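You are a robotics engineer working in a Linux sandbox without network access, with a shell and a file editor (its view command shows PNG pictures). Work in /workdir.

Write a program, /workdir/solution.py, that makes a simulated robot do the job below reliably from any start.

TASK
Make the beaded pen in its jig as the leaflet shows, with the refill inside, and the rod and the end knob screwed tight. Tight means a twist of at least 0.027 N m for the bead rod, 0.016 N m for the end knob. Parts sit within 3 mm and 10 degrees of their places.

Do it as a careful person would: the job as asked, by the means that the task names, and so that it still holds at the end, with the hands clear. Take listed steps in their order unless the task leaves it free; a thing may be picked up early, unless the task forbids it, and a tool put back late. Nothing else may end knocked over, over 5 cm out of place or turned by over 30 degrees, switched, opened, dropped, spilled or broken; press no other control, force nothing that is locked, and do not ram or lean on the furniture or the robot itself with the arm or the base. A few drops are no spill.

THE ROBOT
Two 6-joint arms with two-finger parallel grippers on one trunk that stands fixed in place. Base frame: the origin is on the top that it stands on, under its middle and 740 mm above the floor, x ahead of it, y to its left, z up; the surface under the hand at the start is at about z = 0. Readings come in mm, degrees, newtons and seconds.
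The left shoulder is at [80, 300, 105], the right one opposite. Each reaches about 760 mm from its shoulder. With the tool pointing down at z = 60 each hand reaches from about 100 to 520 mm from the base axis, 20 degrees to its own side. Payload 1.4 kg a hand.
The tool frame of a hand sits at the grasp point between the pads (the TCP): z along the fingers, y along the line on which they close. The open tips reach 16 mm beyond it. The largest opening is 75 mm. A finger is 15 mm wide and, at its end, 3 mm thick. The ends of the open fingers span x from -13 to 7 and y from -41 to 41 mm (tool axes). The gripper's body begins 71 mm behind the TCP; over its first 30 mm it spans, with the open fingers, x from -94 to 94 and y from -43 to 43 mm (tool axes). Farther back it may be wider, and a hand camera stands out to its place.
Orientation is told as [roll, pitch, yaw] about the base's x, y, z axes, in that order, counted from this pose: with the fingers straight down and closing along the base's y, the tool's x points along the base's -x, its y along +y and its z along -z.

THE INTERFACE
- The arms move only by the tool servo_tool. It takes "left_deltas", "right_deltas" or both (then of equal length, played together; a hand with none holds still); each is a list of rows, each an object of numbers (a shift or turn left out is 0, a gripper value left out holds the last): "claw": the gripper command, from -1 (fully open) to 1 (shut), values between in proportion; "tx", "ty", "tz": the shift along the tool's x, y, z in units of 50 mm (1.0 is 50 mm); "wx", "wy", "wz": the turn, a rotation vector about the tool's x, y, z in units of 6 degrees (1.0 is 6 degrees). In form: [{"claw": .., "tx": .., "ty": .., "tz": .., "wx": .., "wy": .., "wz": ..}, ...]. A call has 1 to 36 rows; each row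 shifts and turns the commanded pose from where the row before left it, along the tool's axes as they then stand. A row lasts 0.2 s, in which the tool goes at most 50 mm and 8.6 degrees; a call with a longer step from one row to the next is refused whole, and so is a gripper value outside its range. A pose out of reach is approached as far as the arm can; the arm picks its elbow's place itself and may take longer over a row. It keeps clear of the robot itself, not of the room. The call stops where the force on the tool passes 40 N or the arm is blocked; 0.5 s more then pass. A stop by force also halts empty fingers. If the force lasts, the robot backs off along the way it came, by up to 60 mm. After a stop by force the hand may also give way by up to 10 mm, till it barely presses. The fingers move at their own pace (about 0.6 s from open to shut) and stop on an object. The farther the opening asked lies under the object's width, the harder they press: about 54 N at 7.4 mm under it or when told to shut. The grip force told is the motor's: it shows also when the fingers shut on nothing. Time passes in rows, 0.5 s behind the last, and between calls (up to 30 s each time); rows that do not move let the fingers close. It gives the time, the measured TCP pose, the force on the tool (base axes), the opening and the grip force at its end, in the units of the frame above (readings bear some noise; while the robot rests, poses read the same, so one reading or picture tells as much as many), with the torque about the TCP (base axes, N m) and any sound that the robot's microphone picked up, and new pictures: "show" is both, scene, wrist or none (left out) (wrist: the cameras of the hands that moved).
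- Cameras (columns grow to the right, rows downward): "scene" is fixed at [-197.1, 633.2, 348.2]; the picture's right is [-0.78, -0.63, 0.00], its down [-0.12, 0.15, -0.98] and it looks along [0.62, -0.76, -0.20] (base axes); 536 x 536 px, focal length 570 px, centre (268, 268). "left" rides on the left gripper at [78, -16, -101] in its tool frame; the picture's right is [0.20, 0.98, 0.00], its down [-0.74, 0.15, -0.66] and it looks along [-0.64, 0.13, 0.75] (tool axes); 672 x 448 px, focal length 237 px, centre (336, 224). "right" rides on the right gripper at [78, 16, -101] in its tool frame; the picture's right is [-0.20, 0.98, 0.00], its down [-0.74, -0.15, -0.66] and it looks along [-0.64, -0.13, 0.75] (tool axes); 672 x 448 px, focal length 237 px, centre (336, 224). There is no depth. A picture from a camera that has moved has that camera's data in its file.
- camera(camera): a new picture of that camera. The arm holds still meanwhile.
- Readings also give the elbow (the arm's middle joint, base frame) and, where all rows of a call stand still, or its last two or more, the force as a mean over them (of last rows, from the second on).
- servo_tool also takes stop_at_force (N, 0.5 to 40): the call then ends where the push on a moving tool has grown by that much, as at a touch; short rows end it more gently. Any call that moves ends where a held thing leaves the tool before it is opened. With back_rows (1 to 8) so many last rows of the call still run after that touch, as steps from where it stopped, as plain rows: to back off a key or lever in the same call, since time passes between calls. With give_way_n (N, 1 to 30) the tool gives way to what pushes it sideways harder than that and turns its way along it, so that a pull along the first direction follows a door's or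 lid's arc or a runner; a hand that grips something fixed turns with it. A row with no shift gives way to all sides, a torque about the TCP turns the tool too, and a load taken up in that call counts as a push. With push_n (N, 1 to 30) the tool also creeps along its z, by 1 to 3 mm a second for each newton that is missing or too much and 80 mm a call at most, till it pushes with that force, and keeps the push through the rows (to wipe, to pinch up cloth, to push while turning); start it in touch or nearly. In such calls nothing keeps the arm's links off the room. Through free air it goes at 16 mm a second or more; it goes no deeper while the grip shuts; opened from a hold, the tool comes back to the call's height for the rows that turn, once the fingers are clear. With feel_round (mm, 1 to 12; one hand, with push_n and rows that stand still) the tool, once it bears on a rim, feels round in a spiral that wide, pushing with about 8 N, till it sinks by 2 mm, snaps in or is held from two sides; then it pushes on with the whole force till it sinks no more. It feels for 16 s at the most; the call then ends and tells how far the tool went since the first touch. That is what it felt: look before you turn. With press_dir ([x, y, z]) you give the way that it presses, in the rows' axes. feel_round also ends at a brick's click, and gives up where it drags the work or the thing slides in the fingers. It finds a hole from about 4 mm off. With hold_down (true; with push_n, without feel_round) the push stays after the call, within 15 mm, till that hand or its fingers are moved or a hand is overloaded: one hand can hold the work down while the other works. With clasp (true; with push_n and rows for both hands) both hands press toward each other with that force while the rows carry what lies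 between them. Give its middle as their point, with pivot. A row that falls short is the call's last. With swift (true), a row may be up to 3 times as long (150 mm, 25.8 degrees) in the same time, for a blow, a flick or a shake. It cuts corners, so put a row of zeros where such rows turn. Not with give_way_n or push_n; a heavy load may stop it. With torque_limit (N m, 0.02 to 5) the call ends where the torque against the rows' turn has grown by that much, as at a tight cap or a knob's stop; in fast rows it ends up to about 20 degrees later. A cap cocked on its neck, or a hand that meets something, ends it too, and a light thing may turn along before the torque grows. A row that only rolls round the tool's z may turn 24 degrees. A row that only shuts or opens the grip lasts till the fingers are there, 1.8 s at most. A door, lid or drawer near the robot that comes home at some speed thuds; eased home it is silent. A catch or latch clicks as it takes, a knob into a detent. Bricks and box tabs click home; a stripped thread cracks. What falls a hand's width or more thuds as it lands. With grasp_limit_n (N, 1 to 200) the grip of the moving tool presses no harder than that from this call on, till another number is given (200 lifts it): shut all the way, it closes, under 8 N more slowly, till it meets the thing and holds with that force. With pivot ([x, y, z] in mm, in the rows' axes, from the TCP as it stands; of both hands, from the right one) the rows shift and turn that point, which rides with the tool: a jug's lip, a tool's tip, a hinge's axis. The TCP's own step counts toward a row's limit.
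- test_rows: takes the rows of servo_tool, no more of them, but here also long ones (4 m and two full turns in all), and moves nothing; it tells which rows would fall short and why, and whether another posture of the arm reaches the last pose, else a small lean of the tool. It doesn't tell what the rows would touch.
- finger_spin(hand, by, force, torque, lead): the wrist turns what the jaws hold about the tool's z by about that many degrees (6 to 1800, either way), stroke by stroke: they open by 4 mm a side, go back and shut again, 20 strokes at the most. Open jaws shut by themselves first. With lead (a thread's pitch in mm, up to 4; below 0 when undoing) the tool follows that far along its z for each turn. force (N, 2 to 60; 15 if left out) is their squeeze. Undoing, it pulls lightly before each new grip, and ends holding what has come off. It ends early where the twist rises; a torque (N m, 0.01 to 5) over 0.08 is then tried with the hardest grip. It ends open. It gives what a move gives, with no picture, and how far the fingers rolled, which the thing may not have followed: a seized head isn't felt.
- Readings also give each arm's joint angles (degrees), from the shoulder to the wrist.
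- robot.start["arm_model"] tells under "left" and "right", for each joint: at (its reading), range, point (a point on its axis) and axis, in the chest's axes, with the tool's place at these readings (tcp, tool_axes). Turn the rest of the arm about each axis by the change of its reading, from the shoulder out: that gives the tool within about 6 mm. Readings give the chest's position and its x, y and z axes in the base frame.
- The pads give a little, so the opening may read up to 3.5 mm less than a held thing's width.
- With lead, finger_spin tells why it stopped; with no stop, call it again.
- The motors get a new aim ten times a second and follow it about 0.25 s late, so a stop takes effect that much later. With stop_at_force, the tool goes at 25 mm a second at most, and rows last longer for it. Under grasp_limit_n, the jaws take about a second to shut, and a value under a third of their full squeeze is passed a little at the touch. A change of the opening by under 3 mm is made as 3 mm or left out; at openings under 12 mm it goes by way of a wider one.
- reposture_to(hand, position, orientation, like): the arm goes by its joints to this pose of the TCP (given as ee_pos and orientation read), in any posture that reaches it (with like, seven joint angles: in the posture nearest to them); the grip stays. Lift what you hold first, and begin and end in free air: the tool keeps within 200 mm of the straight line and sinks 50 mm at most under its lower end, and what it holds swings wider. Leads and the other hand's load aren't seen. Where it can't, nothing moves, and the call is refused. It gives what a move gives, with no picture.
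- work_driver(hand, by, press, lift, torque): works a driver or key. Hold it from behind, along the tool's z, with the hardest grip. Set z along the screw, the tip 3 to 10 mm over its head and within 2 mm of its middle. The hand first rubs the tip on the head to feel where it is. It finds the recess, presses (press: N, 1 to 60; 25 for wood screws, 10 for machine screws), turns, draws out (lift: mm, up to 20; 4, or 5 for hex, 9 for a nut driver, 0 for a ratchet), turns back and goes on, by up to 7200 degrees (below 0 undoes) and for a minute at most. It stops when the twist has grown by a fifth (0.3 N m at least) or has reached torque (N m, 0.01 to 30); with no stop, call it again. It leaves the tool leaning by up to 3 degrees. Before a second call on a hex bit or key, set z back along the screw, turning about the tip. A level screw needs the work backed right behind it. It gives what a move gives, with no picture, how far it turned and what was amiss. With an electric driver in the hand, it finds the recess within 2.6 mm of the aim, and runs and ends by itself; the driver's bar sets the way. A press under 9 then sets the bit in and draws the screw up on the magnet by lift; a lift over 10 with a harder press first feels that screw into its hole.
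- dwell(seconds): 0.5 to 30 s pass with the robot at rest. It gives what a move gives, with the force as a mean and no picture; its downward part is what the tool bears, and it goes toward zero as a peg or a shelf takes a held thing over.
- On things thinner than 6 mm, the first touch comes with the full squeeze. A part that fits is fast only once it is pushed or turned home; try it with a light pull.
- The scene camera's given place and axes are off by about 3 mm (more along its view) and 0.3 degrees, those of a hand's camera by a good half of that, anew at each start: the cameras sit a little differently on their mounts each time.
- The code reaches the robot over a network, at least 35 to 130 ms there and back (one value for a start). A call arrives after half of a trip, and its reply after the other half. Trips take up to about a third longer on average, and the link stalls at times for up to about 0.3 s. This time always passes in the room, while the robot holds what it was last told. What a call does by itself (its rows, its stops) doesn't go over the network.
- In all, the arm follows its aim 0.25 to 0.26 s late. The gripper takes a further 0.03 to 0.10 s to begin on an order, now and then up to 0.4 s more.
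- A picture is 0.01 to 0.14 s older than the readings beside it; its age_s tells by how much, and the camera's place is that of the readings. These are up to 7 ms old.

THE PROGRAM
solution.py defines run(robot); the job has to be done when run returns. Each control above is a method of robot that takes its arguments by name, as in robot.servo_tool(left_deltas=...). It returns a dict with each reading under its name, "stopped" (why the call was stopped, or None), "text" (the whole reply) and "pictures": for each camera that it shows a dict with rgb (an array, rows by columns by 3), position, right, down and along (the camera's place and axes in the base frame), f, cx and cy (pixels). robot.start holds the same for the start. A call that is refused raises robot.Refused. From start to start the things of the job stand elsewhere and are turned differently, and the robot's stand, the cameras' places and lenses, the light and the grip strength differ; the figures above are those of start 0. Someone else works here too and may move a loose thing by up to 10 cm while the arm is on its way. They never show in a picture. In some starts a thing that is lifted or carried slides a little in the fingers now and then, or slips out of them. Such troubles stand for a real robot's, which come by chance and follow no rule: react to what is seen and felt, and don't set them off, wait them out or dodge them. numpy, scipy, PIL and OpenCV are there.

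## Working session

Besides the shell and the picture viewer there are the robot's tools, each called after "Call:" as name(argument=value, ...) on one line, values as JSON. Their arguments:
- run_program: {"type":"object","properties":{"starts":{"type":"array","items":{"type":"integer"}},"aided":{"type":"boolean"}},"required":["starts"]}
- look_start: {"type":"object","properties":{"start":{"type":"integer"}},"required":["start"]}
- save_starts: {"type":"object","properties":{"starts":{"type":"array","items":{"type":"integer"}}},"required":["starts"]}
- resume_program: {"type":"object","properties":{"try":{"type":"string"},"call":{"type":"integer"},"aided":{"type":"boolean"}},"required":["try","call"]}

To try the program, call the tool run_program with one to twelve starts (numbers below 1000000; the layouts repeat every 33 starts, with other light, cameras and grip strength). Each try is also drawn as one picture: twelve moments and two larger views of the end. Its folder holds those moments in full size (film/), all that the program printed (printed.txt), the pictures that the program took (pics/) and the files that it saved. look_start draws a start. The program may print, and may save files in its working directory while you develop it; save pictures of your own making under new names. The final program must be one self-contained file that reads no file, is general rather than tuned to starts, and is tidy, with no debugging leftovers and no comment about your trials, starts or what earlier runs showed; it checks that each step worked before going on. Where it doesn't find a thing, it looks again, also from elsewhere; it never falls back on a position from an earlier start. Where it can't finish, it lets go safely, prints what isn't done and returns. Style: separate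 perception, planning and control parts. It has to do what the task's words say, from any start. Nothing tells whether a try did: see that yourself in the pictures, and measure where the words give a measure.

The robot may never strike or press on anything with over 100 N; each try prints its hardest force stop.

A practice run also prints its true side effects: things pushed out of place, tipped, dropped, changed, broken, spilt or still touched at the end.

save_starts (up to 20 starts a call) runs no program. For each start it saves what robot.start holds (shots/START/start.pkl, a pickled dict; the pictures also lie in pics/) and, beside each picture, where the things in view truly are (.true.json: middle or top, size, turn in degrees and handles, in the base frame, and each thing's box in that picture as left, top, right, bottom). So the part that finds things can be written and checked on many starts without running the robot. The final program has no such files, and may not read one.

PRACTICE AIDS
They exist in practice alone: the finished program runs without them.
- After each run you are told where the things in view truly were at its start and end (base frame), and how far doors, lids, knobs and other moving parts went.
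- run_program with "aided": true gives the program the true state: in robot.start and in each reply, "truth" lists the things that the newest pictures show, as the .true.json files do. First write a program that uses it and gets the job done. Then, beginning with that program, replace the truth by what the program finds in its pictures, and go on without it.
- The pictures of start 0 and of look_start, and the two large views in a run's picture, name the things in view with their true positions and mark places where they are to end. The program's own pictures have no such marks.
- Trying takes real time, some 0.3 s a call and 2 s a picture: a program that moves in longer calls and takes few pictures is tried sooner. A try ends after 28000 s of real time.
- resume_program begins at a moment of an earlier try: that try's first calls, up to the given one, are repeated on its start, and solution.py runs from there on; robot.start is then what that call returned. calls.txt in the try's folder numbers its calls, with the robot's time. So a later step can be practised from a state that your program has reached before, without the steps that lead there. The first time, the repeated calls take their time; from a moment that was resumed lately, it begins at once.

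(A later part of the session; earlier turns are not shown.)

Call:
run_program(starts=[20,24,6,12,2,9,15,25], aided=true)

```text
start 20: the program ran to its end; ended at 926 s after 600 calls; force stops 0; side effects: none; picture: runs/033_start20/film.png
truly, at the start (base frame, mm): ink refill middle [339.0, 205.0, 39.0], turned -90.0 degrees; teal bead middle [224.0, 37.0, 7.0], turned -13.0 degrees; spacer bead middle [344.0, -130.0, 11.0], turned -82.0 degrees; spacer bead middle [377.0, -174.0, 11.0], turned -70.0 degrees; spacer bead middle [345.0, -196.0, 11.0], turned -96.0 degrees; purple bead middle [413.0, 9.0, 7.0], turned -148.0 degrees; bead rod middle [340.0, 250.0, 58.0], turned -90.0 degrees; end knob middle [266.0, 335.0, 6.0], turned -115.0 degrees; white bead middle [385.0, -205.0, 24.0], turned -90.0 degrees; orange bead middle [340.0, -160.0, 24.0], turned -90.0 degrees; leaflet middle [570.0, -80.0, 133.0], turned -88.0 degrees
truly, at the end (base frame, mm): teal bead middle [341.0, 51.0, 97.0], turned 9.0 degrees; pink bead middle [342.0, 51.0, 119.0], turned 62.0 degrees; spacer bead middle [342.0, 52.0, 107.0], turned -84.0 degrees; yellow bead middle [342.0, 52.0, 141.0], turned 160.0 degrees; purple bead middle [342.0, 52.0, 160.0], turned -137.0 degrees; bead rod middle [342.0, 52.0, 124.0], turned -121.0 degrees; end knob middle [181.0, 32.0, 6.0], turned -158.0 degrees; white bead middle [385.0, -205.0, 24.0], turned -90.0 degrees; orange bead middle [340.0, -160.0, 24.0], turned -90.0 degrees; pen barrel middle [340.0, 50.0, 44.0], turned -90.0 degrees; leaflet middle [570.0, -80.0, 133.0], turned -88.0 degrees
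 0.09  -2.19 190.36] off [-2.8  -2.98] pen tilt 1.0 
   settle x2 [-0.14 -0.44  0.51]
   [430] sight inhand [-0.03 -0.01  0.03] 0.0deg foot [  2.31   0.9  175.3 ] off [-0.31  0.25] pen tilt 1.0 
   [433] sight inhand [ 0.19  0.   -0.27] 0.0deg foot [  2.62   1.48 168.12] off [ 0.66 -0.15] pen tilt 1.0 
   [438] height -0.27
[438] EXAMINE
   [445] note ['end kn [-74.4 284.9   6.4] t88/-26']
[445] PICK end kn [-74.4 284.9   6.4] t88/-26 left 7.5 lean 15 open 24
   settle x6 [ 0.97  0.11 -0.57]
   grip 11.4 20N [ 2.35 -0.03 11.71]
   [462] right off aim [ 0.2   0.63 -1.55  0.88  0.26  0.29] rows 13 F [4.0, 2.2, 1.9]
Trying again, as the end knob does not show in the fingers.
[464] RECOVER
Trying again, as the end knob does not show in the fingers.
[469] RECOVER
Trying again, as the end knob does not show in the fingers.
[475] RECOVER
[475] PUT_DOWN
[481] EXAMINE
   [489] note ['end kn [-160.6  -19.6    6.1] t85/-64']
[489] PICK end kn [-160.6  -19.6    6.1] t85/-64 left 6.9 lean 10 open 24
   settle x4 [-0.66  0.71  0.04]
   grip 11.4 12N [ 4.52  0.08 11.79]
   [504] right off aim [ 0.02 -0.75  1.67 -1.    0.08 -0.02] rows 13 F [3.2, 1.1, 2.3]
Trying again, as the end knob does not show in the fingers.
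[506] RECOVER
   [510] right off aim [-0.16 -1.51  2.97 -1.39 -0.04  0.08] rows 13 F [-3.5, -1.4, -2.5]
Trying again, as the end knob does not show in the fingers.
[512] RECOVER
Trying again, as the end knob does not show in the fingers.
[517] RECOVER
[517] PUT_DOWN
[523] EXAMINE
   [531] note ['end kn [-160.1  -17.     6.1] t85/-70']
[531] PICK end kn [-160.1  -17.     6.1] t85/-70 left 6.9 lean 10 open 24
   settle x6 [ 0.11 -1.03 -0.19]
   grip 11.7 12N [ 2.32 -0.07 11.67]
Trying again, as the end knob does not show in the fingers.
[550] RECOVER
   [554] right off aim [ 0.04 -1.25  2.75 -1.41  0.16  0.26] rows 13 F [-3.5, -1.9, -2.1]
Trying again, as the end knob does not show in the fingers.
[556] RECOVER
Trying again, as the end knob does not show in the fingers.
[561] RECOVER
[561] PUT_DOWN
[567] EXAMINE
   [575] note ['end kn [-158.5  -17.7    6.1] t84/-66']
[575] PICK end kn [-158.5  -17.7    6.1] t84/-66 left 6.9 lean 10 open 24
   settle x4 [ 0.2  -0.87 -0.49]
   grip 11.4 13N [ 2.77  0.07 11.91]
   [590] right off aim [-0.55 -1.69  2.98 -1.38 -0.19 -0.37] rows 13 F [2.2, 1.2, 0.8]
Trying again, as the end knob does not show in the fingers.
Stopped, as the end knob does not go on.
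state 592
[592] RECOVER
[593] PUT_DOWN
Not done: end knob.
real 1149 s

start 24: the program ran to its end; ended at 1279 s after 691 calls; force stops 0; side effects: none; picture: runs/033_start24/film.png
truly, at the start (base frame, mm): ink refill middle [289.0, 205.0, 39.0], turned -90.0 degrees; teal bead middle [330.0, -70.0, 7.0], turned -170.0 degrees; spacer bead middle [254.0, -110.0, 14.0], turned -80.0 degrees; pink bead middle [290.0, -283.0, 10.0], turned 73.0 degrees; spacer bead middle [245.0, -205.0, 20.0], turned -90.0 degrees; yellow bead middle [283.0, 142.0, 7.0], turned -1.0 degrees; spacer bead middle [333.0, -171.0, 14.0], turned 170.0 degrees; purple bead middle [362.0, 98.0, 7.0], turned 131.0 degrees; bead rod middle [290.0, 250.0, 58.0], turned -90.0 degrees; end knob middle [398.0, 222.0, 7.0], turned 21.0 degrees; white bead middle [335.0, -205.0, 24.0], turned -90.0 degrees; orange bead middle [290.0, -160.0, 24.0], turned -90.0 degrees; leaflet middle [561.0, 120.0, 133.0], turned -80.0 degrees; pen barrel middle [290.0, 50.0, 44.0], turned -90.0 degrees
truly, at the end (base frame, mm): teal bead middle [290.0, 50.0, 97.0], turned -174.0 degrees; bead rod middle [290.0, 50.0, 124.0], turned -131.0 degrees; white bead middle [335.0, -205.0, 24.0], turned -90.0 degrees; orange bead middle [290.0, -160.0, 24.0], turned -90.0 degrees; pen barrel middle [290.0, 50.0, 44.0], turned -96.0 degrees; leaflet middle [561.0, 120.0, 133.0], turned -80.0 degrees
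  ] 1.1deg foot [  1.14   0.7  185.82] off [-0.33  3.22] pen tilt 1.0 
   settle x3 [0.22 0.3  0.01]
   [476] sight inhand [-0.07 -0.19  0.23] 2.0deg foot [  0.42  -2.23 176.2 ] off [-1.01 -0.15] pen tilt 1.0 
   [479] sight inhand [-0.3  -0.04  0.57] 2.3deg foot [  1.75  -3.23 171.39] off [ 0.34 -0.13] pen tilt 1.3 
   [484] height 2.91
[484] SCREW
   [487] height 3.15
   [565 servo_tool] stopped in row 19 (right hand): the held thing left the tool; the commanded pose is now the measured one stopped in row 19 (right hand): the held thing left the tool; the commanded pose is now the measured one
   [573 servo_tool] stopped in row 19 (right hand): the held thing left the tool; the commanded pose is now the measured one stopped in row 19 (right hand): the held thing left the tool; the commanded pose is now the measured one
   [577 servo_tool] stopped in row 19 (right hand): the held thing left the tool; the commanded pose is now the measured one stopped in row 19 (right hand): the held thing left the tool; the commanded pose is now the measured one
   [581 servo_tool] stopped in row 19 (right hand): the held thing left the tool; the commanded pose is now the measured one stopped in row 19 (right hand): the held thing left the tool; the commanded pose is now the measured one
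Trying again, as the end knob keeps slipping from the fingers.
[583] RECOVER
   [587] height None
   [589] height 0.3
[589] SCREW
   [591] height 0.33
   [629 servo_tool] stopped in row 17 (right hand): the held thing left the tool; the commanded pose is now the measured one stopped in row 17 (right hand): the held thing left the tool; the commanded pose is now the measured one
   [629] right off aim [ -1.69  -7.6   10.41 -14.49  -5.53 -16.99] rows 19 F [-0.1, -2.7, -0.8]
   [649 servo_tool] stopped in row 19 (right hand): the held thing left the tool; the commanded pose is now the measured one stopped in row 19 (right hand): the held thing left the tool; the commanded pose is now the measured one
   [681 servo_tool] stopped in row 19 (right hand): the held thing left the tool; the commanded pose is now the measured one stopped in row 19 (right hand): the held thing left the tool; the commanded pose is now the measured one
   [681] right off aim [-0.33 -0.65  0.22 -1.62  1.09 -0.61] rows 19 F [0.3, 0.6, -0.2]
   [690] height 0.9
   TRUE bead rod [  0   0 124] y-131 t0 | end knob [  0   0 175] y-20 t0 | pen barrel [ 0  0 44] y-96 t0
state 690
[690] RECOVER
The pen is complete.
real 2438 s

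start 6: the program ran to its end; ended at 1024 s after 576 calls; force stops 0; side effects: none; picture: runs/033_start6/film.png
truly, at the start (base frame, mm): ink refill middle [339.0, 205.0, 39.0], turned -90.0 degrees; teal bead middle [380.0, -5.0, 7.0], turned 129.0 degrees; spacer bead middle [312.0, -124.0, 11.0], turned -66.0 degrees; pink bead middle [247.0, 25.0, 10.0], turned -83.0 degrees; spacer bead middle [305.0, -202.0, 11.0], turned -89.0 degrees; yellow bead middle [291.0, -288.0, 7.0], turned -33.0 degrees; spacer bead middle [304.0, -156.0, 14.0], turned -75.0 degrees; purple bead middle [212.0, 117.0, 7.0], turned 84.0 degrees; bead rod middle [340.0, 250.0, 58.0], turned -90.0 degrees; end knob middle [410.0, 345.0, 7.0], turned 118.0 degrees; white bead middle [385.0, -205.0, 24.0], turned -90.0 degrees; orange bead middle [340.0, -160.0, 24.0], turned -90.0 degrees; pen barrel middle [340.0, 50.0, 44.0], turned -90.0 degrees; leaflet middle [593.0, 7.0, 133.0], turned -74.0 degrees
truly, at the end (base frame, mm): teal bead middle [340.0, 50.0, 97.0], turned 53.0 degrees; spacer bead middle [340.0, 50.0, 107.0], turned -23.0 degrees; pink bead middle [340.0, 50.0, 119.0], turned -73.0 degrees; spacer bead middle [340.0, 50.0, 131.0], turned -63.0 degrees; yellow bead middle [340.0, 50.0, 141.0], turned -21.0 degrees; spacer bead middle [340.0, 50.0, 151.0], turned -66.0 degrees; purple bead middle [340.0, 50.0, 160.0], turned 88.0 degrees; bead rod middle [340.0, 50.0, 124.0], turned -129.0 degrees; end knob middle [340.0, 50.0, 175.0], turned 61.0 degrees; white bead middle [385.0, -205.0, 24.0], turned -90.0 degrees; orange bead middle [340.0, -160.0, 24.0], turned -90.0 degrees
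 grip 13.9 12N [ 0.18  0.14 10.92]
   [337] sight inhand [-0.25 -0.11  0.23] 0.0deg foot [  2.87  -0.12 186.57] off [ 0.6  -0.93] pen tilt 0.9 
   settle x3 [ 0.45 -0.1  -1.06]
   [343] sight inhand [-0.12 -0.01  0.24] 0.0deg foot [  1.36   0.84 177.37] off [-0.87  0.18] pen tilt 0.9 
   [346] sight inhand [ 0.18  0.   -0.26] 0.0deg foot [  1.76   1.93 167.75] off [-0.17 -0.05] pen tilt 1.1 
   [351] height -0.11
[351] EXAMINE
   [358] note ['spacer [ -36.1 -206.2   14.2] t53/30']
[358] PICK spacer [ -36.1 -206.2   14.2] t53/30 right 4.6 lean 5 open 17
   settle x1 [ 0.43  0.22 -0.37]
   grip 10.5 12N [ 0.71  0.47 10.77]
   [372] sight inhand [-0.27 -0.02  0.54] 3.0deg foot [  1.46  -2.48 189.34] off [-0.76 -1.73] pen tilt 0.8 
   settle x1 [-0.37  0.04 -0.42]
   [376] sight inhand [-0.23  0.24  0.19] 1.5deg foot [  1.81  -0.49 176.78] off [-0.3  -0.24] pen tilt 0.8 
   [379] sight inhand [ 0.28 -0.03 -0.49] 2.1deg foot [  2.49   0.81 168.28] off [0.56 1.04] pen tilt 0.8 
   [384] height 0.0
[384] PICK purple [-127.6   66.8    7.1] left 10.0 lean 25 open 28
   settle x0 [ 0.04 -0.36  0.12]
   grip 15.3 6N [ 1.28 -0.19 10.91]
   [398] sight inhand [-0.3   0.05  0.2 ] 0.0deg foot [ -2.24  -1.77 185.91] off [-4.86 -2.26] pen tilt 1.0 
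   settle x5 [-0.36  0.16 -0.8 ]
   [406] sight inhand [ 0.04 -0.01 -0.03] 0.0deg foot [  2.21   0.45 177.45] off [-0.39  0.03] pen tilt 1.0 
   [409] sight inhand [ 0.12 -0.02 -0.07] 0.0deg foot [  2.58  -0.32 167.22] off [0.39 0.17] pen tilt 0.9 
   [414] height -0.32
[414] PICK end kn [ 70.5 294.8   6.6] left 8.8 lean 25 open 24
   settle x3 [-0.58 -0.19 -0.39]
   grip 11.4 11N [ 1.36 -0.17 12.76]
   [431] sight inhand [ 0.51  0.05 -0.8 ] 2.8deg foot [  2.04   1.14 186.78] off [-0.46  0.34] pen tilt 0.9 
   settle x4 [-0.45 -0.37  0.61]
   [438] sight inhand [ 0.   -0.03  0.2 ] 1.2deg foot [  2.62   1.45 175.85] off [0.31 0.62] pen tilt 0.9 
   settle x2 [ 0.14  0.34 -0.83]
   [442] sight inhand [ 0.07  0.   -0.11] 0.4deg foot [  1.42   0.82 177.28] off [-0.92 -0.14] pen tilt 1.0 
   [445] sight inhand [ 0.18  0.05 -0.07] 2.0deg foot [  2.15  -0.33 171.91] off [0.48 0.12] pen tilt 0.7 
   [450] height 3.19
[450] SCREW
   [453] height 3.48
   [531] left off aim [ 0.41 -1.    0.82 -1.69 -0.39  0.22] rows 19 F [-1.7, -0.6, -0.7]
   [540] height 0.07
   [575] height 0.18
   TRUE bead rod [  0   0 124] y-129 t0 | end knob [  0   0 175] y61 t0 | pen barrel [ 0  0 44] y-97 t0
state 575
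[575] RECOVER
The pen is complete.
real 1765 s

start 12: the program ran to its end; ended at 1030 s after 564 calls; force stops 0; side effects: none; picture: runs/033_start12/film.png
truly, at the start (base frame, mm): ink refill middle [339.0, 155.0, 39.0], turned -90.0 degrees; teal bead middle [294.0, 115.0, 7.0], turned 132.0 degrees; spacer bead middle [310.0, -164.0, 11.0], turned -75.0 degrees; pink bead middle [405.0, 116.0, 10.0], turned -22.0 degrees; spacer bead middle [295.0, -255.0, 20.0], turned -90.0 degrees; yellow bead middle [196.0, -248.0, 7.0], turned -149.0 degrees; spacer bead middle [293.0, -221.0, 11.0], turned -88.0 degrees; purple bead middle [336.0, 111.0, 7.0], turned 93.0 degrees; bead rod middle [340.0, 200.0, 58.0], turned -90.0 degrees; end knob middle [422.0, -74.0, 7.0], turned 73.0 degrees; white bead middle [385.0, -255.0, 24.0], turned -90.0 degrees; orange bead middle [340.0, -210.0, 24.0], turned -90.0 degrees; leaflet middle [555.0, -41.0, 133.0], turned -93.0 degrees; pen barrel middle [340.0, 0.0, 44.0], turned -90.0 degrees
truly, at the end (base frame, mm): teal bead middle [340.0, 0.0, 97.0], turned 153.0 degrees; spacer bead middle [340.0, 0.0, 107.0], turned -1.0 degrees; pink bead middle [340.0, 0.0, 119.0], turned -28.0 degrees; spacer bead middle [340.0, 0.0, 131.0], turned -47.0 degrees; yellow bead middle [340.0, 0.0, 141.0], turned -179.0 degrees; spacer bead middle [340.0, 0.0, 151.0], turned -130.0 degrees; purple bead middle [340.0, 0.0, 160.0], turned 119.0 degrees; bead rod middle [340.0, 0.0, 124.0], turned -127.0 degrees; end knob middle [340.0, 0.0, 175.0], turned 78.0 degrees; orange bead middle [340.0, -210.0, 24.0], turned -90.0 degrees; white bead middle [385.0, -255.0, 24.0], turned -90.0 degrees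; pen barrel middle [340.0, 0.0, 44.0], turned -97.0 degrees; leaflet middle [555.0, -41.0, 133.0], turned -93.0 degrees
[ 1.48  0.13 10.23]
   [324] sight inhand [-0.43  0.01  0.71] 0.0deg foot [  0.04  -0.4  185.9 ] off [-1.83  0.05] pen tilt 0.7 
   settle x6 [-0.43 -0.34  0.9 ]
   [333] sight inhand [ 0.08 -0.14 -0.13] 0.0deg foot [  1.86  -0.51 175.72] off [-0.05 -0.23] pen tilt 0.7 
   [336] sight inhand [-0.09 -0.06  0.12] 0.0deg foot [  3.09   0.34 168.77] off [ 0.58 -0.05] pen tilt 1.0 
   [341] height -0.32
[341] PICK spacer [ -46.6 -220.9   11.1] right 6.8 lean 45 open 24
   settle x1 [-0.48 -0.05 -0.3 ]
   grip 10.5 20N [ 4.51  0.16 14.59]
   [356] sight inhand [0.21 0.24 0.07] 1.6deg foot [ -0.28  -2.35 185.59] off [-2.94 -2.37] pen tilt 1.0 
   settle x6 [-0.03  0.66  0.05]
   [365] sight inhand [-0.36 -0.07  0.6 ] 0.9deg foot [  2.25  -0.01 176.23] off [-0.72 -0.13] pen tilt 1.1 
   [368] sight inhand [-0.09  0.06  0.13] 0.4deg foot [  2.82   1.15 165.58] off [0.15 0.76] pen tilt 1.1 
   [373] height -0.16
[373] PICK purple [ -4.  111.    7.8] left 8.6 lean 25 open 28
   settle x2 [-0.32  0.31 -0.4 ]
   grip 15.0 14N [ 1.55 -0.01 10.38]
   [389] sight inhand [-0.64  0.25  0.72] 0.0deg foot [ -0.61  -0.67 186.16] off [-3.21  0.8 ] pen tilt 1.1 
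   settle x1 [-0.08  0.04 -0.48]
   [393] sight inhand [ 0.11 -0.09 -0.14] 0.0deg foot [  2.02  -0.71 177.03] off [-0.39  0.66] pen tilt 1.1 
   [396] sight inhand [-0.07  0.02  0.11] 0.0deg foot [  3.62  -1.92 169.79] off [0.64 0.09] pen tilt 1.4 
   [401] height -0.38
[401] PICK end kn [ 82.1 -74.    6.6] right 7.8 lean 30 open 24
   settle x3 [-0.44 -0.3   0.23]
   grip 11.9 8N [ 1.73 -0.06 12.02]
   [418] sight inhand [ 0.24 -0.39 -0.42] 3.2deg foot [  0.63  -0.67 187.19] off [-3.71 -0.84] pen tilt 1.5 
   settle x5 [ 0.34  0.02 -0.52]
   [426] sight inhand [-0.07  0.06  0.26] 1.4deg foot [  3.01   0.23 177.01] off [-1.09  0.14] pen tilt 1.6 
   [429] sight inhand [0.12 0.07 0.21] 0.8deg foot [  3.87   1.43 171.8 ] off [-0.22  0.28] pen tilt 1.7 
   [434] height 3.28
[434] SCREW
   [437] height 4.11
   [524] height 0.87
   [530 servo_tool] stopped in row 15 (right hand): the held thing left the tool; the commanded pose is now the measured one stopped in row 15 (right hand): the held thing left the tool; the commanded pose is now the measured one
   [530] right off aim [ -2.35 -10.82  14.68 -18.26  -9.96 -27.86] rows 19 F [-0.6, 0.5, 1.0]
   [563] height 0.75
   TRUE bead rod [  0   0 124] y-127 t0 | end knob [  0   0 175] y78 t0 | pen barrel [ 0  0 44] y-97 t0
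state 563
[563] RECOVER
The pen is complete.
real 1812 s

start 2: the program ran to its end; ended at 1050 s after 574 calls; force stops 0; side effects: none; picture: runs/033_start2/film.png
truly, at the start (base frame, mm): ink refill middle [339.0, 255.0, 39.0], turned -90.0 degrees; teal bead middle [348.0, 62.0, 15.0], turned -38.0 degrees; spacer bead middle [304.0, -80.0, 11.0], turned -110.0 degrees; pink bead middle [405.0, 74.0, 10.0], turned 79.0 degrees; spacer bead middle [328.0, -154.0, 11.0], turned -108.0 degrees; yellow bead middle [380.0, -14.0, 7.0], turned 135.0 degrees; spacer bead middle [373.0, -88.0, 11.0], turned -88.0 degrees; purple bead middle [220.0, -93.0, 7.0], turned 164.0 degrees; bead rod middle [340.0, 300.0, 58.0], turned -90.0 degrees; end knob middle [258.0, 160.0, 7.0], turned -131.0 degrees; white bead middle [385.0, -155.0, 24.0], turned -90.0 degrees; pen barrel middle [340.0, 100.0, 44.0], turned -90.0 degrees; orange bead middle [340.0, -110.0, 24.0], turned -90.0 degrees; leaflet middle [643.0, 29.0, 133.0], turned -92.0 degrees
truly, at the end (base frame, mm): teal bead middle [340.0, 101.0, 97.0], turned -96.0 degrees; spacer bead middle [340.0, 101.0, 131.0], turned -171.0 degrees; pink bead middle [340.0, 100.0, 119.0], turned 144.0 degrees; spacer bead middle [340.0, 101.0, 151.0], turned -58.0 degrees; yellow bead middle [340.0, 100.0, 141.0], turned 152.0 degrees; spacer bead middle [340.0, 100.0, 107.0], turned -50.0 degrees; purple bead middle [340.0, 100.0, 160.0], turned 170.0 degrees; bead rod middle [340.0, 100.0, 124.0], turned -133.0 degrees; end knob middle [340.0, 100.0, 175.0], turned -139.0 degrees; white bead middle [385.0, -155.0, 24.0], turned -90.0 degrees; pen barrel middle [340.0, 100.0, 44.0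], turned -97.0 degrees; orange bead middle [340.0, -110.0, 24.0], turned -90.0 degrees
[0.58 0.33 0.11]
   [337] sight inhand [-0.05  0.2   0.28] 0.0deg foot [  2.52   0.6  175.95] off [-0.71  0.03] pen tilt 1.3 
   [340] sight inhand [ 0.08 -0.12 -0.18] 0.0deg foot [  3.48   1.53 168.02] off [-0.15 -0.01] pen tilt 1.6 
   [345] height -0.3
[345] PICK spacer [ -11.8 -254.4   10.8] right 7.0 lean 35 open 24
   settle x0 [-0.41 -0.23 -0.7 ]
   grip 10.6 13N [ 4.69  0.26 14.95]
   [359] sight inhand [-0.   -0.14  0.51] 2.5deg foot [  0.71  -1.04 188.59] off [-3.39 -1.26] pen tilt 1.4 
   settle x2 [-0.33 -0.33 -0.83]
   [364] sight inhand [ 0.43  0.08 -0.6 ] 0.4deg foot [  3.09  -0.41 177.24] off [-1.03 -0.5 ] pen tilt 1.6 
   [367] sight inhand [-0.27  0.05  0.31] 0.8deg foot [  3.45   0.3  169.31] off [-0.63 -0.11] pen tilt 1.6 
   [372] height -0.02
[372] PICK purple [-119.7 -192.9    7.1] right 9.5 lean 30 open 28
   settle x1 [-0.32 -0.1  -0.67]
   grip 14.1 12N [ 2.04  0.26 11.08]
   [387] sight inhand [-0.5  -0.43  0.52] 0.0deg foot [  2.44  -1.58 187.09] off [-1.03 -2.12] pen tilt 1.2 
   settle x3 [ 0.35  0.32 -0.64]
   [393] sight inhand [-0.06  0.13  0.18] 0.0deg foot [  2.09   0.29 177.32] off [-1.16  0.09] pen tilt 1.2 
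   settle x5 [ 0.15  0.49 -0.01]
   [400] sight inhand [-0.16  0.21  0.35] 0.0deg foot [  2.39  -0.25 175.9 ] off [-0.82 -0.09] pen tilt 1.2 
   [403] sight inhand [ 0.06 -0.14 -0.15] 0.0deg foot [  3.07   0.85 166.95] off [0.79 0.02] pen tilt 1.0 
   [408] height -0.32
[408] PICK end kn [-81.7  59.7   6.4] left 9.9 lean 25 open 24
   settle x1 [ 0.28  0.06 -0.04]
   grip 11.8 19N [ 0.87  0.28 12.37]
   [423] sight inhand [ 0.97 -0.28 -1.3 ] 0.9deg foot [ -1.27   2.   187.06] off [-3.66  2.06] pen tilt 0.8 
   settle x2 [-0.12 -0.14 -0.23]
   [428] sight inhand [ 0.24 -0.27 -0.11] 3.0deg foot [  0.8    0.1  176.67] off [-0.78 -0.3 ] pen tilt 0.6 
   [431] sight inhand [-0.02  0.04  0.11] 1.0deg foot [  2.08  -1.11 172.26] off [0.51 0.09] pen tilt 0.8 
   [436] height 3.6
[436] SCREW
   [439] height 4.05
   [525 servo_tool] stopped in row 16 (left hand): the held thing left the tool; the commanded pose is now the measured one stopped in row 16 (left hand): the held thing left the tool; the commanded pose is now the measured one
   [525] left off aim [ 1.61 -4.57  4.9  -8.49  4.57 14.17] rows 18 F [-2.4, -0.3, -0.7]
   [538] height 1.36
   [573] height 1.21
   TRUE bead rod [  0   0 124] y-133 t0 | end knob [  0   0 175] y-139 t0 | pen barrel [ 0  0 44] y-97 t0
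state 573
[573] RECOVER
The pen is complete.
real 1943 s

start 9: the program ran to its end; ended at 434 s after 254 calls; force stops 0; side effects: none; picture: runs/033_start9/film.png
truly, at the start (base frame, mm): ink refill middle [339.0, 205.0, 39.0], turned -90.0 degrees; teal bead middle [203.0, -197.0, 7.0], turned -126.0 degrees; spacer bead middle [295.0, -115.0, 20.0], turned -90.0 degrees; pink bead middle [391.0, 90.0, 10.0], turned 144.0 degrees; spacer bead middle [314.0, -191.0, 11.0], turned -87.0 degrees; yellow bead middle [464.0, -161.0, 7.0], turned 97.0 degrees; spacer bead middle [294.0, -146.0, 11.0], turned -102.0 degrees; purple bead middle [310.0, -42.0, 7.0], turned 152.0 degrees; bead rod middle [340.0, 250.0, 58.0], turned -90.0 degrees; end knob middle [337.0, 283.0, 15.0], turned -28.0 degrees; white bead middle [385.0, -205.0, 24.0], turned -90.0 degrees; orange bead middle [340.0, -160.0, 24.0], turned -90.0 degrees; leaflet middle [557.0, 148.0, 133.0], turned -98.0 degrees; pen barrel middle [340.0, 50.0, 44.0], turned -90.0 degrees
truly, at the end (base frame, mm): teal bead middle [339.0, 51.0, 97.0], turned -165.0 degrees; spacer bead middle [295.0, -115.0, 20.0], turned -90.0 degrees; pink bead middle [391.0, 90.0, 10.0], turned 144.0 degrees; spacer bead middle [339.0, 51.0, 107.0], turned -60.0 degrees; yellow bead middle [464.0, -161.0, 7.0], turned 97.0 degrees; spacer bead middle [294.0, -146.0, 11.0], turned -102.0 degrees; purple bead middle [310.0, -42.0, 7.0], turned 152.0 degrees; bead rod middle [340.0, 51.0, 124.0], turned -124.0 degrees; end knob middle [337.0, 283.0, 15.0], turned -28.0 degrees; white bead middle [385.0, -205.0, 24.0], turned -90.0 degrees; orange bead middle [340.0, -160.0, 24.0],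 turned -90.0 degrees; pen barrel middle [340.0, 50.0, 44.0], turned -92.0 degrees; leaflet middle [557.0, 148.0, 133.0], turned -98.0 degrees
 1.95  0.11 91.64] off [2.15 0.03] pen tilt 0.2 
   settle x0 [-0.19 -0.02 -0.07]
   [49] sight inhand [-0.11 -0.01  0.01] 0.2deg foot [ 0.02 -0.2  81.53] off [ 0.19 -0.1 ] pen tilt 0.2 
   [52] sight inhand [ 0.1  -0.08  0.09] 0.1deg foot [ 0.01 -0.33 74.71] off [ 0.12 -0.26] pen tilt 0.2 
   [57] height -0.18
[57] PICK bead r [  0. 200.   8.] left 9.4 lean 25 open 15
   settle x1 [ 0.13 -0.05  0.22]
   grip 2.2 14N [20.47 -0.13 51.67]
   [72] sight inhand [ 0.09 -0.08 -0.73] 0.2deg foot [-0.18  2.   98.82] off [0.11 2.35] pen tilt 0.4 
   settle x3 [ 0.2  -0.27 -0.27]
   [78] sight inhand [ 0.06  0.   -0.01] 0.1deg foot [-0.54 -0.12 87.9 ] off [-0.06  0.19] pen tilt 0.5 
   [81] sight inhand [0.16 0.05 0.42] 0.1deg foot [ 0.09 -0.18 79.69] off [0.76 0.29] pen tilt 0.9 
   [86] height 2.46
[86] SCREW
   [89] height 1.5
   [140] height -0.71
   [175] height -0.77
   TRUE bead rod [  0   0 124] y-128 t0 | end knob [ -3 233  15] y-28 t0 | pen barrel [ 0  0 44] y-96 t0
[175] PICK teal b [-136.7 -246.9    7.1] right 10.1 lean 25 open 28
   [186] right off aim [ 0.07 -0.08 -0.13 -1.57 -1.07  0.18] rows 3 F [-1.9, 2.2, 1.6]
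   settle x6 [-1.15  0.37 -1.18]
   grip 14.8 13N [ 0.51  0.06 12.08]
   [195] sight inhand [ 0.58  0.02 -0.93] 0.0deg foot [  1.17  -2.46 188.18] off [ 1.87 -1.83] pen tilt 0.3 
   settle x3 [-0.14 -0.05  0.8 ]
   [201] sight inhand [-0.08 -0.02  0.18] 0.0deg foot [ -0.64  -0.79 175.62] off [-0.1  -0.41] pen tilt 0.2 
   [204] sight inhand [-0.17  0.06  0.34] 0.0deg foot [ -0.29   0.95 166.79] off [-0.06  0.63] pen tilt 0.2 
   [209] height -0.46
[209] PICK spacer [ -26.4 -241.3   11. ] right 9.6 lean 25 open 24
   settle x1 [-0.48 -0.2  -0.68]
   grip 10.7 11N [ 4.2   0.31 14.64]
   [224] sight inhand [ 0.22 -0.01 -0.18] 2.2deg foot [ -1.46  -1.4  188.16] off [-1.11 -3.48] pen tilt 0.7 
   settle x6 [-0.65 -1.24  1.55]
   [233] sight inhand [-0.02  0.12  0.08] 1.3deg foot [ -0.14   2.94 174.33] off [0.44 3.29] pen tilt 0.3 
   settle x3 [ 0.22  0.25 -0.56]
   [238] sight inhand [-0.01 -0.06 -0.01] 0.7deg foot [ -1.12  -0.76 177.15] off [-0.61 -0.61] pen tilt 0.2 
   [241] sight inhand [-0.03 -0.    0.06] 0.2deg foot [ -0.13   0.65 169.77] off [0.03 0.21] pen tilt 0.2 
   [246] height 0.27
[246] EXAMINE
   [253] note ['pink b [50.6 39.8 10.2]']
state 253
[253] RELAY
Stopped, as no hand can get at the pink bead where it lies.
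state 253
[253] RECOVER
Not done: pink bead, spacer bead, yellow bead, spacer bead, purple bead, end knob.
real 548 s

start 15: the program ran to its end; ended at 1555 s after 784 calls; force stops 0; side effects: none; picture: runs/033_start15/film.png
truly, at the start (base frame, mm): ink refill middle [339.0, 205.0, 39.0], turned -90.0 degrees; teal bead middle [271.0, -270.0, 7.0], turned 58.0 degrees; spacer bead middle [315.0, -126.0, 11.0], turned -94.0 degrees; pink bead middle [370.0, -150.0, 18.0], turned 122.0 degrees; spacer bead middle [331.0, -207.0, 14.0], turned -82.0 degrees; yellow bead middle [440.0, -34.0, 7.0], turned -49.0 degrees; spacer bead middle [301.0, -167.0, 14.0], turned -103.0 degrees; purple bead middle [231.0, 164.0, 7.0], turned 63.0 degrees; bead rod middle [340.0, 250.0, 58.0], turned -90.0 degrees; end knob middle [345.0, 134.0, 7.0], turned 5.0 degrees; white bead middle [385.0, -205.0, 24.0], turned -90.0 degrees; orange bead middle [340.0, -160.0, 24.0], turned -90.0 degrees; pen barrel middle [340.0, 50.0, 44.0], turned -90.0 degrees; leaflet middle [622.0, -51.0, 133.0], turned -78.0 degrees
truly, at the end (base frame, mm): teal bead middle [340.0, 50.0, 97.0], turned 128.0 degrees; spacer bead middle [340.0, 50.0, 107.0], turned -102.0 degrees; pink bead middle [340.0, 50.0, 119.0], turned -149.0 degrees; spacer bead middle [340.0, 50.0, 151.0], turned -167.0 degrees; yellow bead middle [340.0, 50.0, 141.0], turned -43.0 degrees; spacer bead middle [340.0, 50.0, 131.0], turned -29.0 degrees; purple bead middle [340.0, 50.0, 160.0], turned 17.0 degrees; bead rod middle [340.0, 50.0, 124.0], turned -129.0 degrees; end knob middle [340.0, 50.0, 175.0], turned -15.0 degrees; white bead middle [385.0, -205.0, 24.0], turned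 -90.0 degrees; orange bead middle [340.0, -160.0, 24.0], turned -90.0 degrees; pen barrel middle [340.0, 50.0, 44.0], turned -97.0 degrees
14  6.66] rows 19 F [0.4, -1.7, 1.0]
   [662 servo_tool] stopped in row 18 (left hand): the held thing left the tool; the commanded pose is now the measured one stopped in row 18 (left hand): the held thing left the tool; the commanded pose is now the measured one
   [662] left off aim [ 0.6  -3.1   3.34 -5.86  1.24  6.65] rows 19 F [-1.4, 0.1, 0.0]
   [666 servo_tool] stopped in row 18 (left hand): the held thing left the tool; the commanded pose is now the measured one stopped in row 18 (left hand): the held thing left the tool; the commanded pose is now the measured one
   [666] left off aim [ 0.94 -4.38  4.93 -8.07  2.01  9.74] rows 19 F [-1.8, 0.9, -1.5]
   [670 servo_tool] stopped in row 18 (left hand): the held thing left the tool; the commanded pose is now the measured one stopped in row 18 (left hand): the held thing left the tool; the commanded pose is now the measured one
   [670] left off aim [ 0.71 -3.28  3.62 -6.1   1.32  7.06] rows 19 F [-1.9, -0.5, -0.8]
Trying again, as the end knob keeps slipping from the fingers.
[672] RECOVER
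   [676] height None
   [678] height -0.5
[678] SCREW
   [680] height -0.38
   [746 servo_tool] stopped in row 19 (left hand): the held thing left the tool; the commanded pose is now the measured one stopped in row 19 (left hand): the held thing left the tool; the commanded pose is now the measured one
   [746] left off aim [ 0.23 -1.6   1.43 -3.04 -0.14  2.88] rows 19 F [-2.3, -0.7, -0.3]
   [762 servo_tool] stopped in row 18 (left hand): the held thing left the tool; the commanded pose is now the measured one stopped in row 18 (left hand): the held thing left the tool; the commanded pose is now the measured one
   [762] left off aim [ 0.78 -4.17  4.64 -7.86  1.95  9.27] rows 19 F [-1.6, -0.5, -0.6]
   [770 servo_tool] stopped in row 18 (left hand): the held thing left the tool; the commanded pose is now the measured one stopped in row 18 (left hand): the held thing left the tool; the commanded pose is now the measured one
   [770] left off aim [ 0.94 -4.54  5.04 -8.1   2.4   9.67] rows 19 F [-2.9, -0.5, -1.6]
   [774 servo_tool] stopped in row 19 (left hand): the held thing left the tool; the commanded pose is now the measured one stopped in row 19 (left hand): the held thing left the tool; the commanded pose is now the measured one
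   [783] height 0.26
   TRUE bead rod [  0   0 124] y-129 t0 | end knob [  0   0 175] y-15 t0 | pen barrel [ 0  0 44] y-97 t0
state 783
[783] RECOVER
The pen is complete.
real 3039 s

start 25: the program ran to its end; ended at 1253 s after 686 calls; force stops 0; side effects: none; picture: runs/033_start25/film.png
truly, at the start (base frame, mm): ink refill middle [289.0, 105.0, 39.0], turned -90.0 degrees; spacer bead middle [264.0, -221.0, 11.0], turned -82.0 degrees; pink bead middle [418.0, 28.0, 10.0], turned -50.0 degrees; spacer bead middle [294.0, -292.0, 11.0], turned -92.0 degrees; yellow bead middle [255.0, 48.0, 7.0], turned 24.0 degrees; spacer bead middle [250.0, -289.0, 11.0], turned -108.0 degrees; purple bead middle [230.0, -370.0, 7.0], turned 128.0 degrees; bead rod middle [290.0, 150.0, 58.0], turned -90.0 degrees; end knob middle [308.0, 197.0, 15.0], turned -78.0 degrees; white bead middle [335.0, -305.0, 24.0], turned -90.0 degrees; orange bead middle [290.0, -260.0, 24.0], turned -90.0 degrees; pen barrel middle [290.0, -50.0, 44.0], turned -90.0 degrees; leaflet middle [604.0, -63.0, 133.0], turned -87.0 degrees
truly, at the end (base frame, mm): teal bead middle [290.0, -50.0, 97.0], turned 88.0 degrees; spacer bead middle [290.0, -50.0, 107.0], turned -84.0 degrees; pink bead middle [290.0, -50.0, 119.0], turned -79.0 degrees; spacer bead middle [290.0, -50.0, 151.0], turned -128.0 degrees; yellow bead middle [290.0, -50.0, 141.0], turned 3.0 degrees; spacer bead middle [290.0, -50.0, 131.0], turned -124.0 degrees; purple bead middle [290.0, -50.0, 160.0], turned 1.0 degrees; bead rod middle [290.0, -50.0, 124.0], turned -122.0 degrees; end knob middle [290.0, -50.0, 175.0], turned -118.0 degrees; orange bead middle [290.0, -260.0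, 24.0], turned -90.0 degrees; white bead middle [335.0, -305.0, 24.0], turned -90.0 degrees; pen barrel middle [290.0, -50.0, 44.0], turned -97.0 degrees
eg foot [  3.24   2.24 175.91] off [-0.48  0.13] pen tilt 1.6 
   [444] sight inhand [ 0.29 -0.07 -0.56] 0.0deg foot [  3.94   3.03 169.86] off [ 0.   -0.24] pen tilt 2.0 
   [449] height -0.28
[449] PICK end kn [ 18.3 246.7  14.8] left 9.7 lean 25 open 24
   settle x2 [-0.88  0.13  0.32]
   grip 11.9 7N [ 3.17  0.23 12.54]
   [465] sight inhand [ 0.32 -0.22 -0.37] 0.7deg foot [ -1.31  -1.08 190.11] off [-4.43 -2.13] pen tilt 1.1 
   settle x1 [-0.19 -0.09 -0.18]
   [469] sight inhand [-0.26  0.09  0.4 ] 0.5deg foot [  3.85   1.68 176.38] off [0.88 0.93] pen tilt 1.2 
   settle x3 [ 0.01 -0.62  0.03]
   [474] sight inhand [-0.03  0.07  0.03] 0.8deg foot [  2.4    1.46 176.15] off [-0.64  0.8 ] pen tilt 1.2 
   [477] sight inhand [ 0.41 -0.1  -0.25] 1.1deg foot [  2.13   0.59 172.08] off [-0.65 -0.15] pen tilt 1.1 
   [482] height 3.36
[482] SCREW
   [485] height 4.07
   [567 servo_tool] stopped in row 8 (left hand): the held thing left the tool; the commanded pose is now the measured one stopped in row 8 (left hand): the held thing left the tool; the commanded pose is now the measured one
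   [567] left off aim [ 16.02 -18.82  26.03 -35.35  55.96  80.37] rows 19 F [-0.1, 0.6, 0.6]
   [571 servo_tool] stopped in row 10 (left hand): the held thing left the tool; the commanded pose is now the measured one stopped in row 10 (left hand): the held thing left the tool; the commanded pose is now the measured one
   [571] left off aim [ 12.22 -20.29  27.68 -37.2   43.25  67.37] rows 19 F [-0.6, 0.2, 0.4]
   [575 servo_tool] stopped in row 10 (left hand): the held thing left the tool; the commanded pose is now the measured one stopped in row 10 (left hand): the held thing left the tool; the commanded pose is now the measured one
   [575] left off aim [ 12.41 -20.41  27.92 -37.05  43.46  67.04] rows 19 F [-1.4, 1.2, -1.5]
Trying again, as the end knob keeps slipping from the fingers.
[577] RECOVER
   [581] height None
   [583] height 0.93
[583] SCREW
   [586] height 0.26
   [592 servo_tool] stopped in row 8 (right hand): the held thing left the tool; the commanded pose is now the measured one stopped in row 8 (right hand): the held thing left the tool; the commanded pose is now the measured one
   [592] right off aim [-12.78 -11.07  11.61 -17.47 -39.92 -71.28] rows 18 F [0.1, -0.8, 0.4]
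   [685] height 0.22
   TRUE bead rod [  0   0 124] y-122 t0 | end knob [  0   0 175] y-118 t0 | pen barrel [ 0  0 44] y-97 t0
state 685
[685] RECOVER
The pen is complete.
real 2387 s
```

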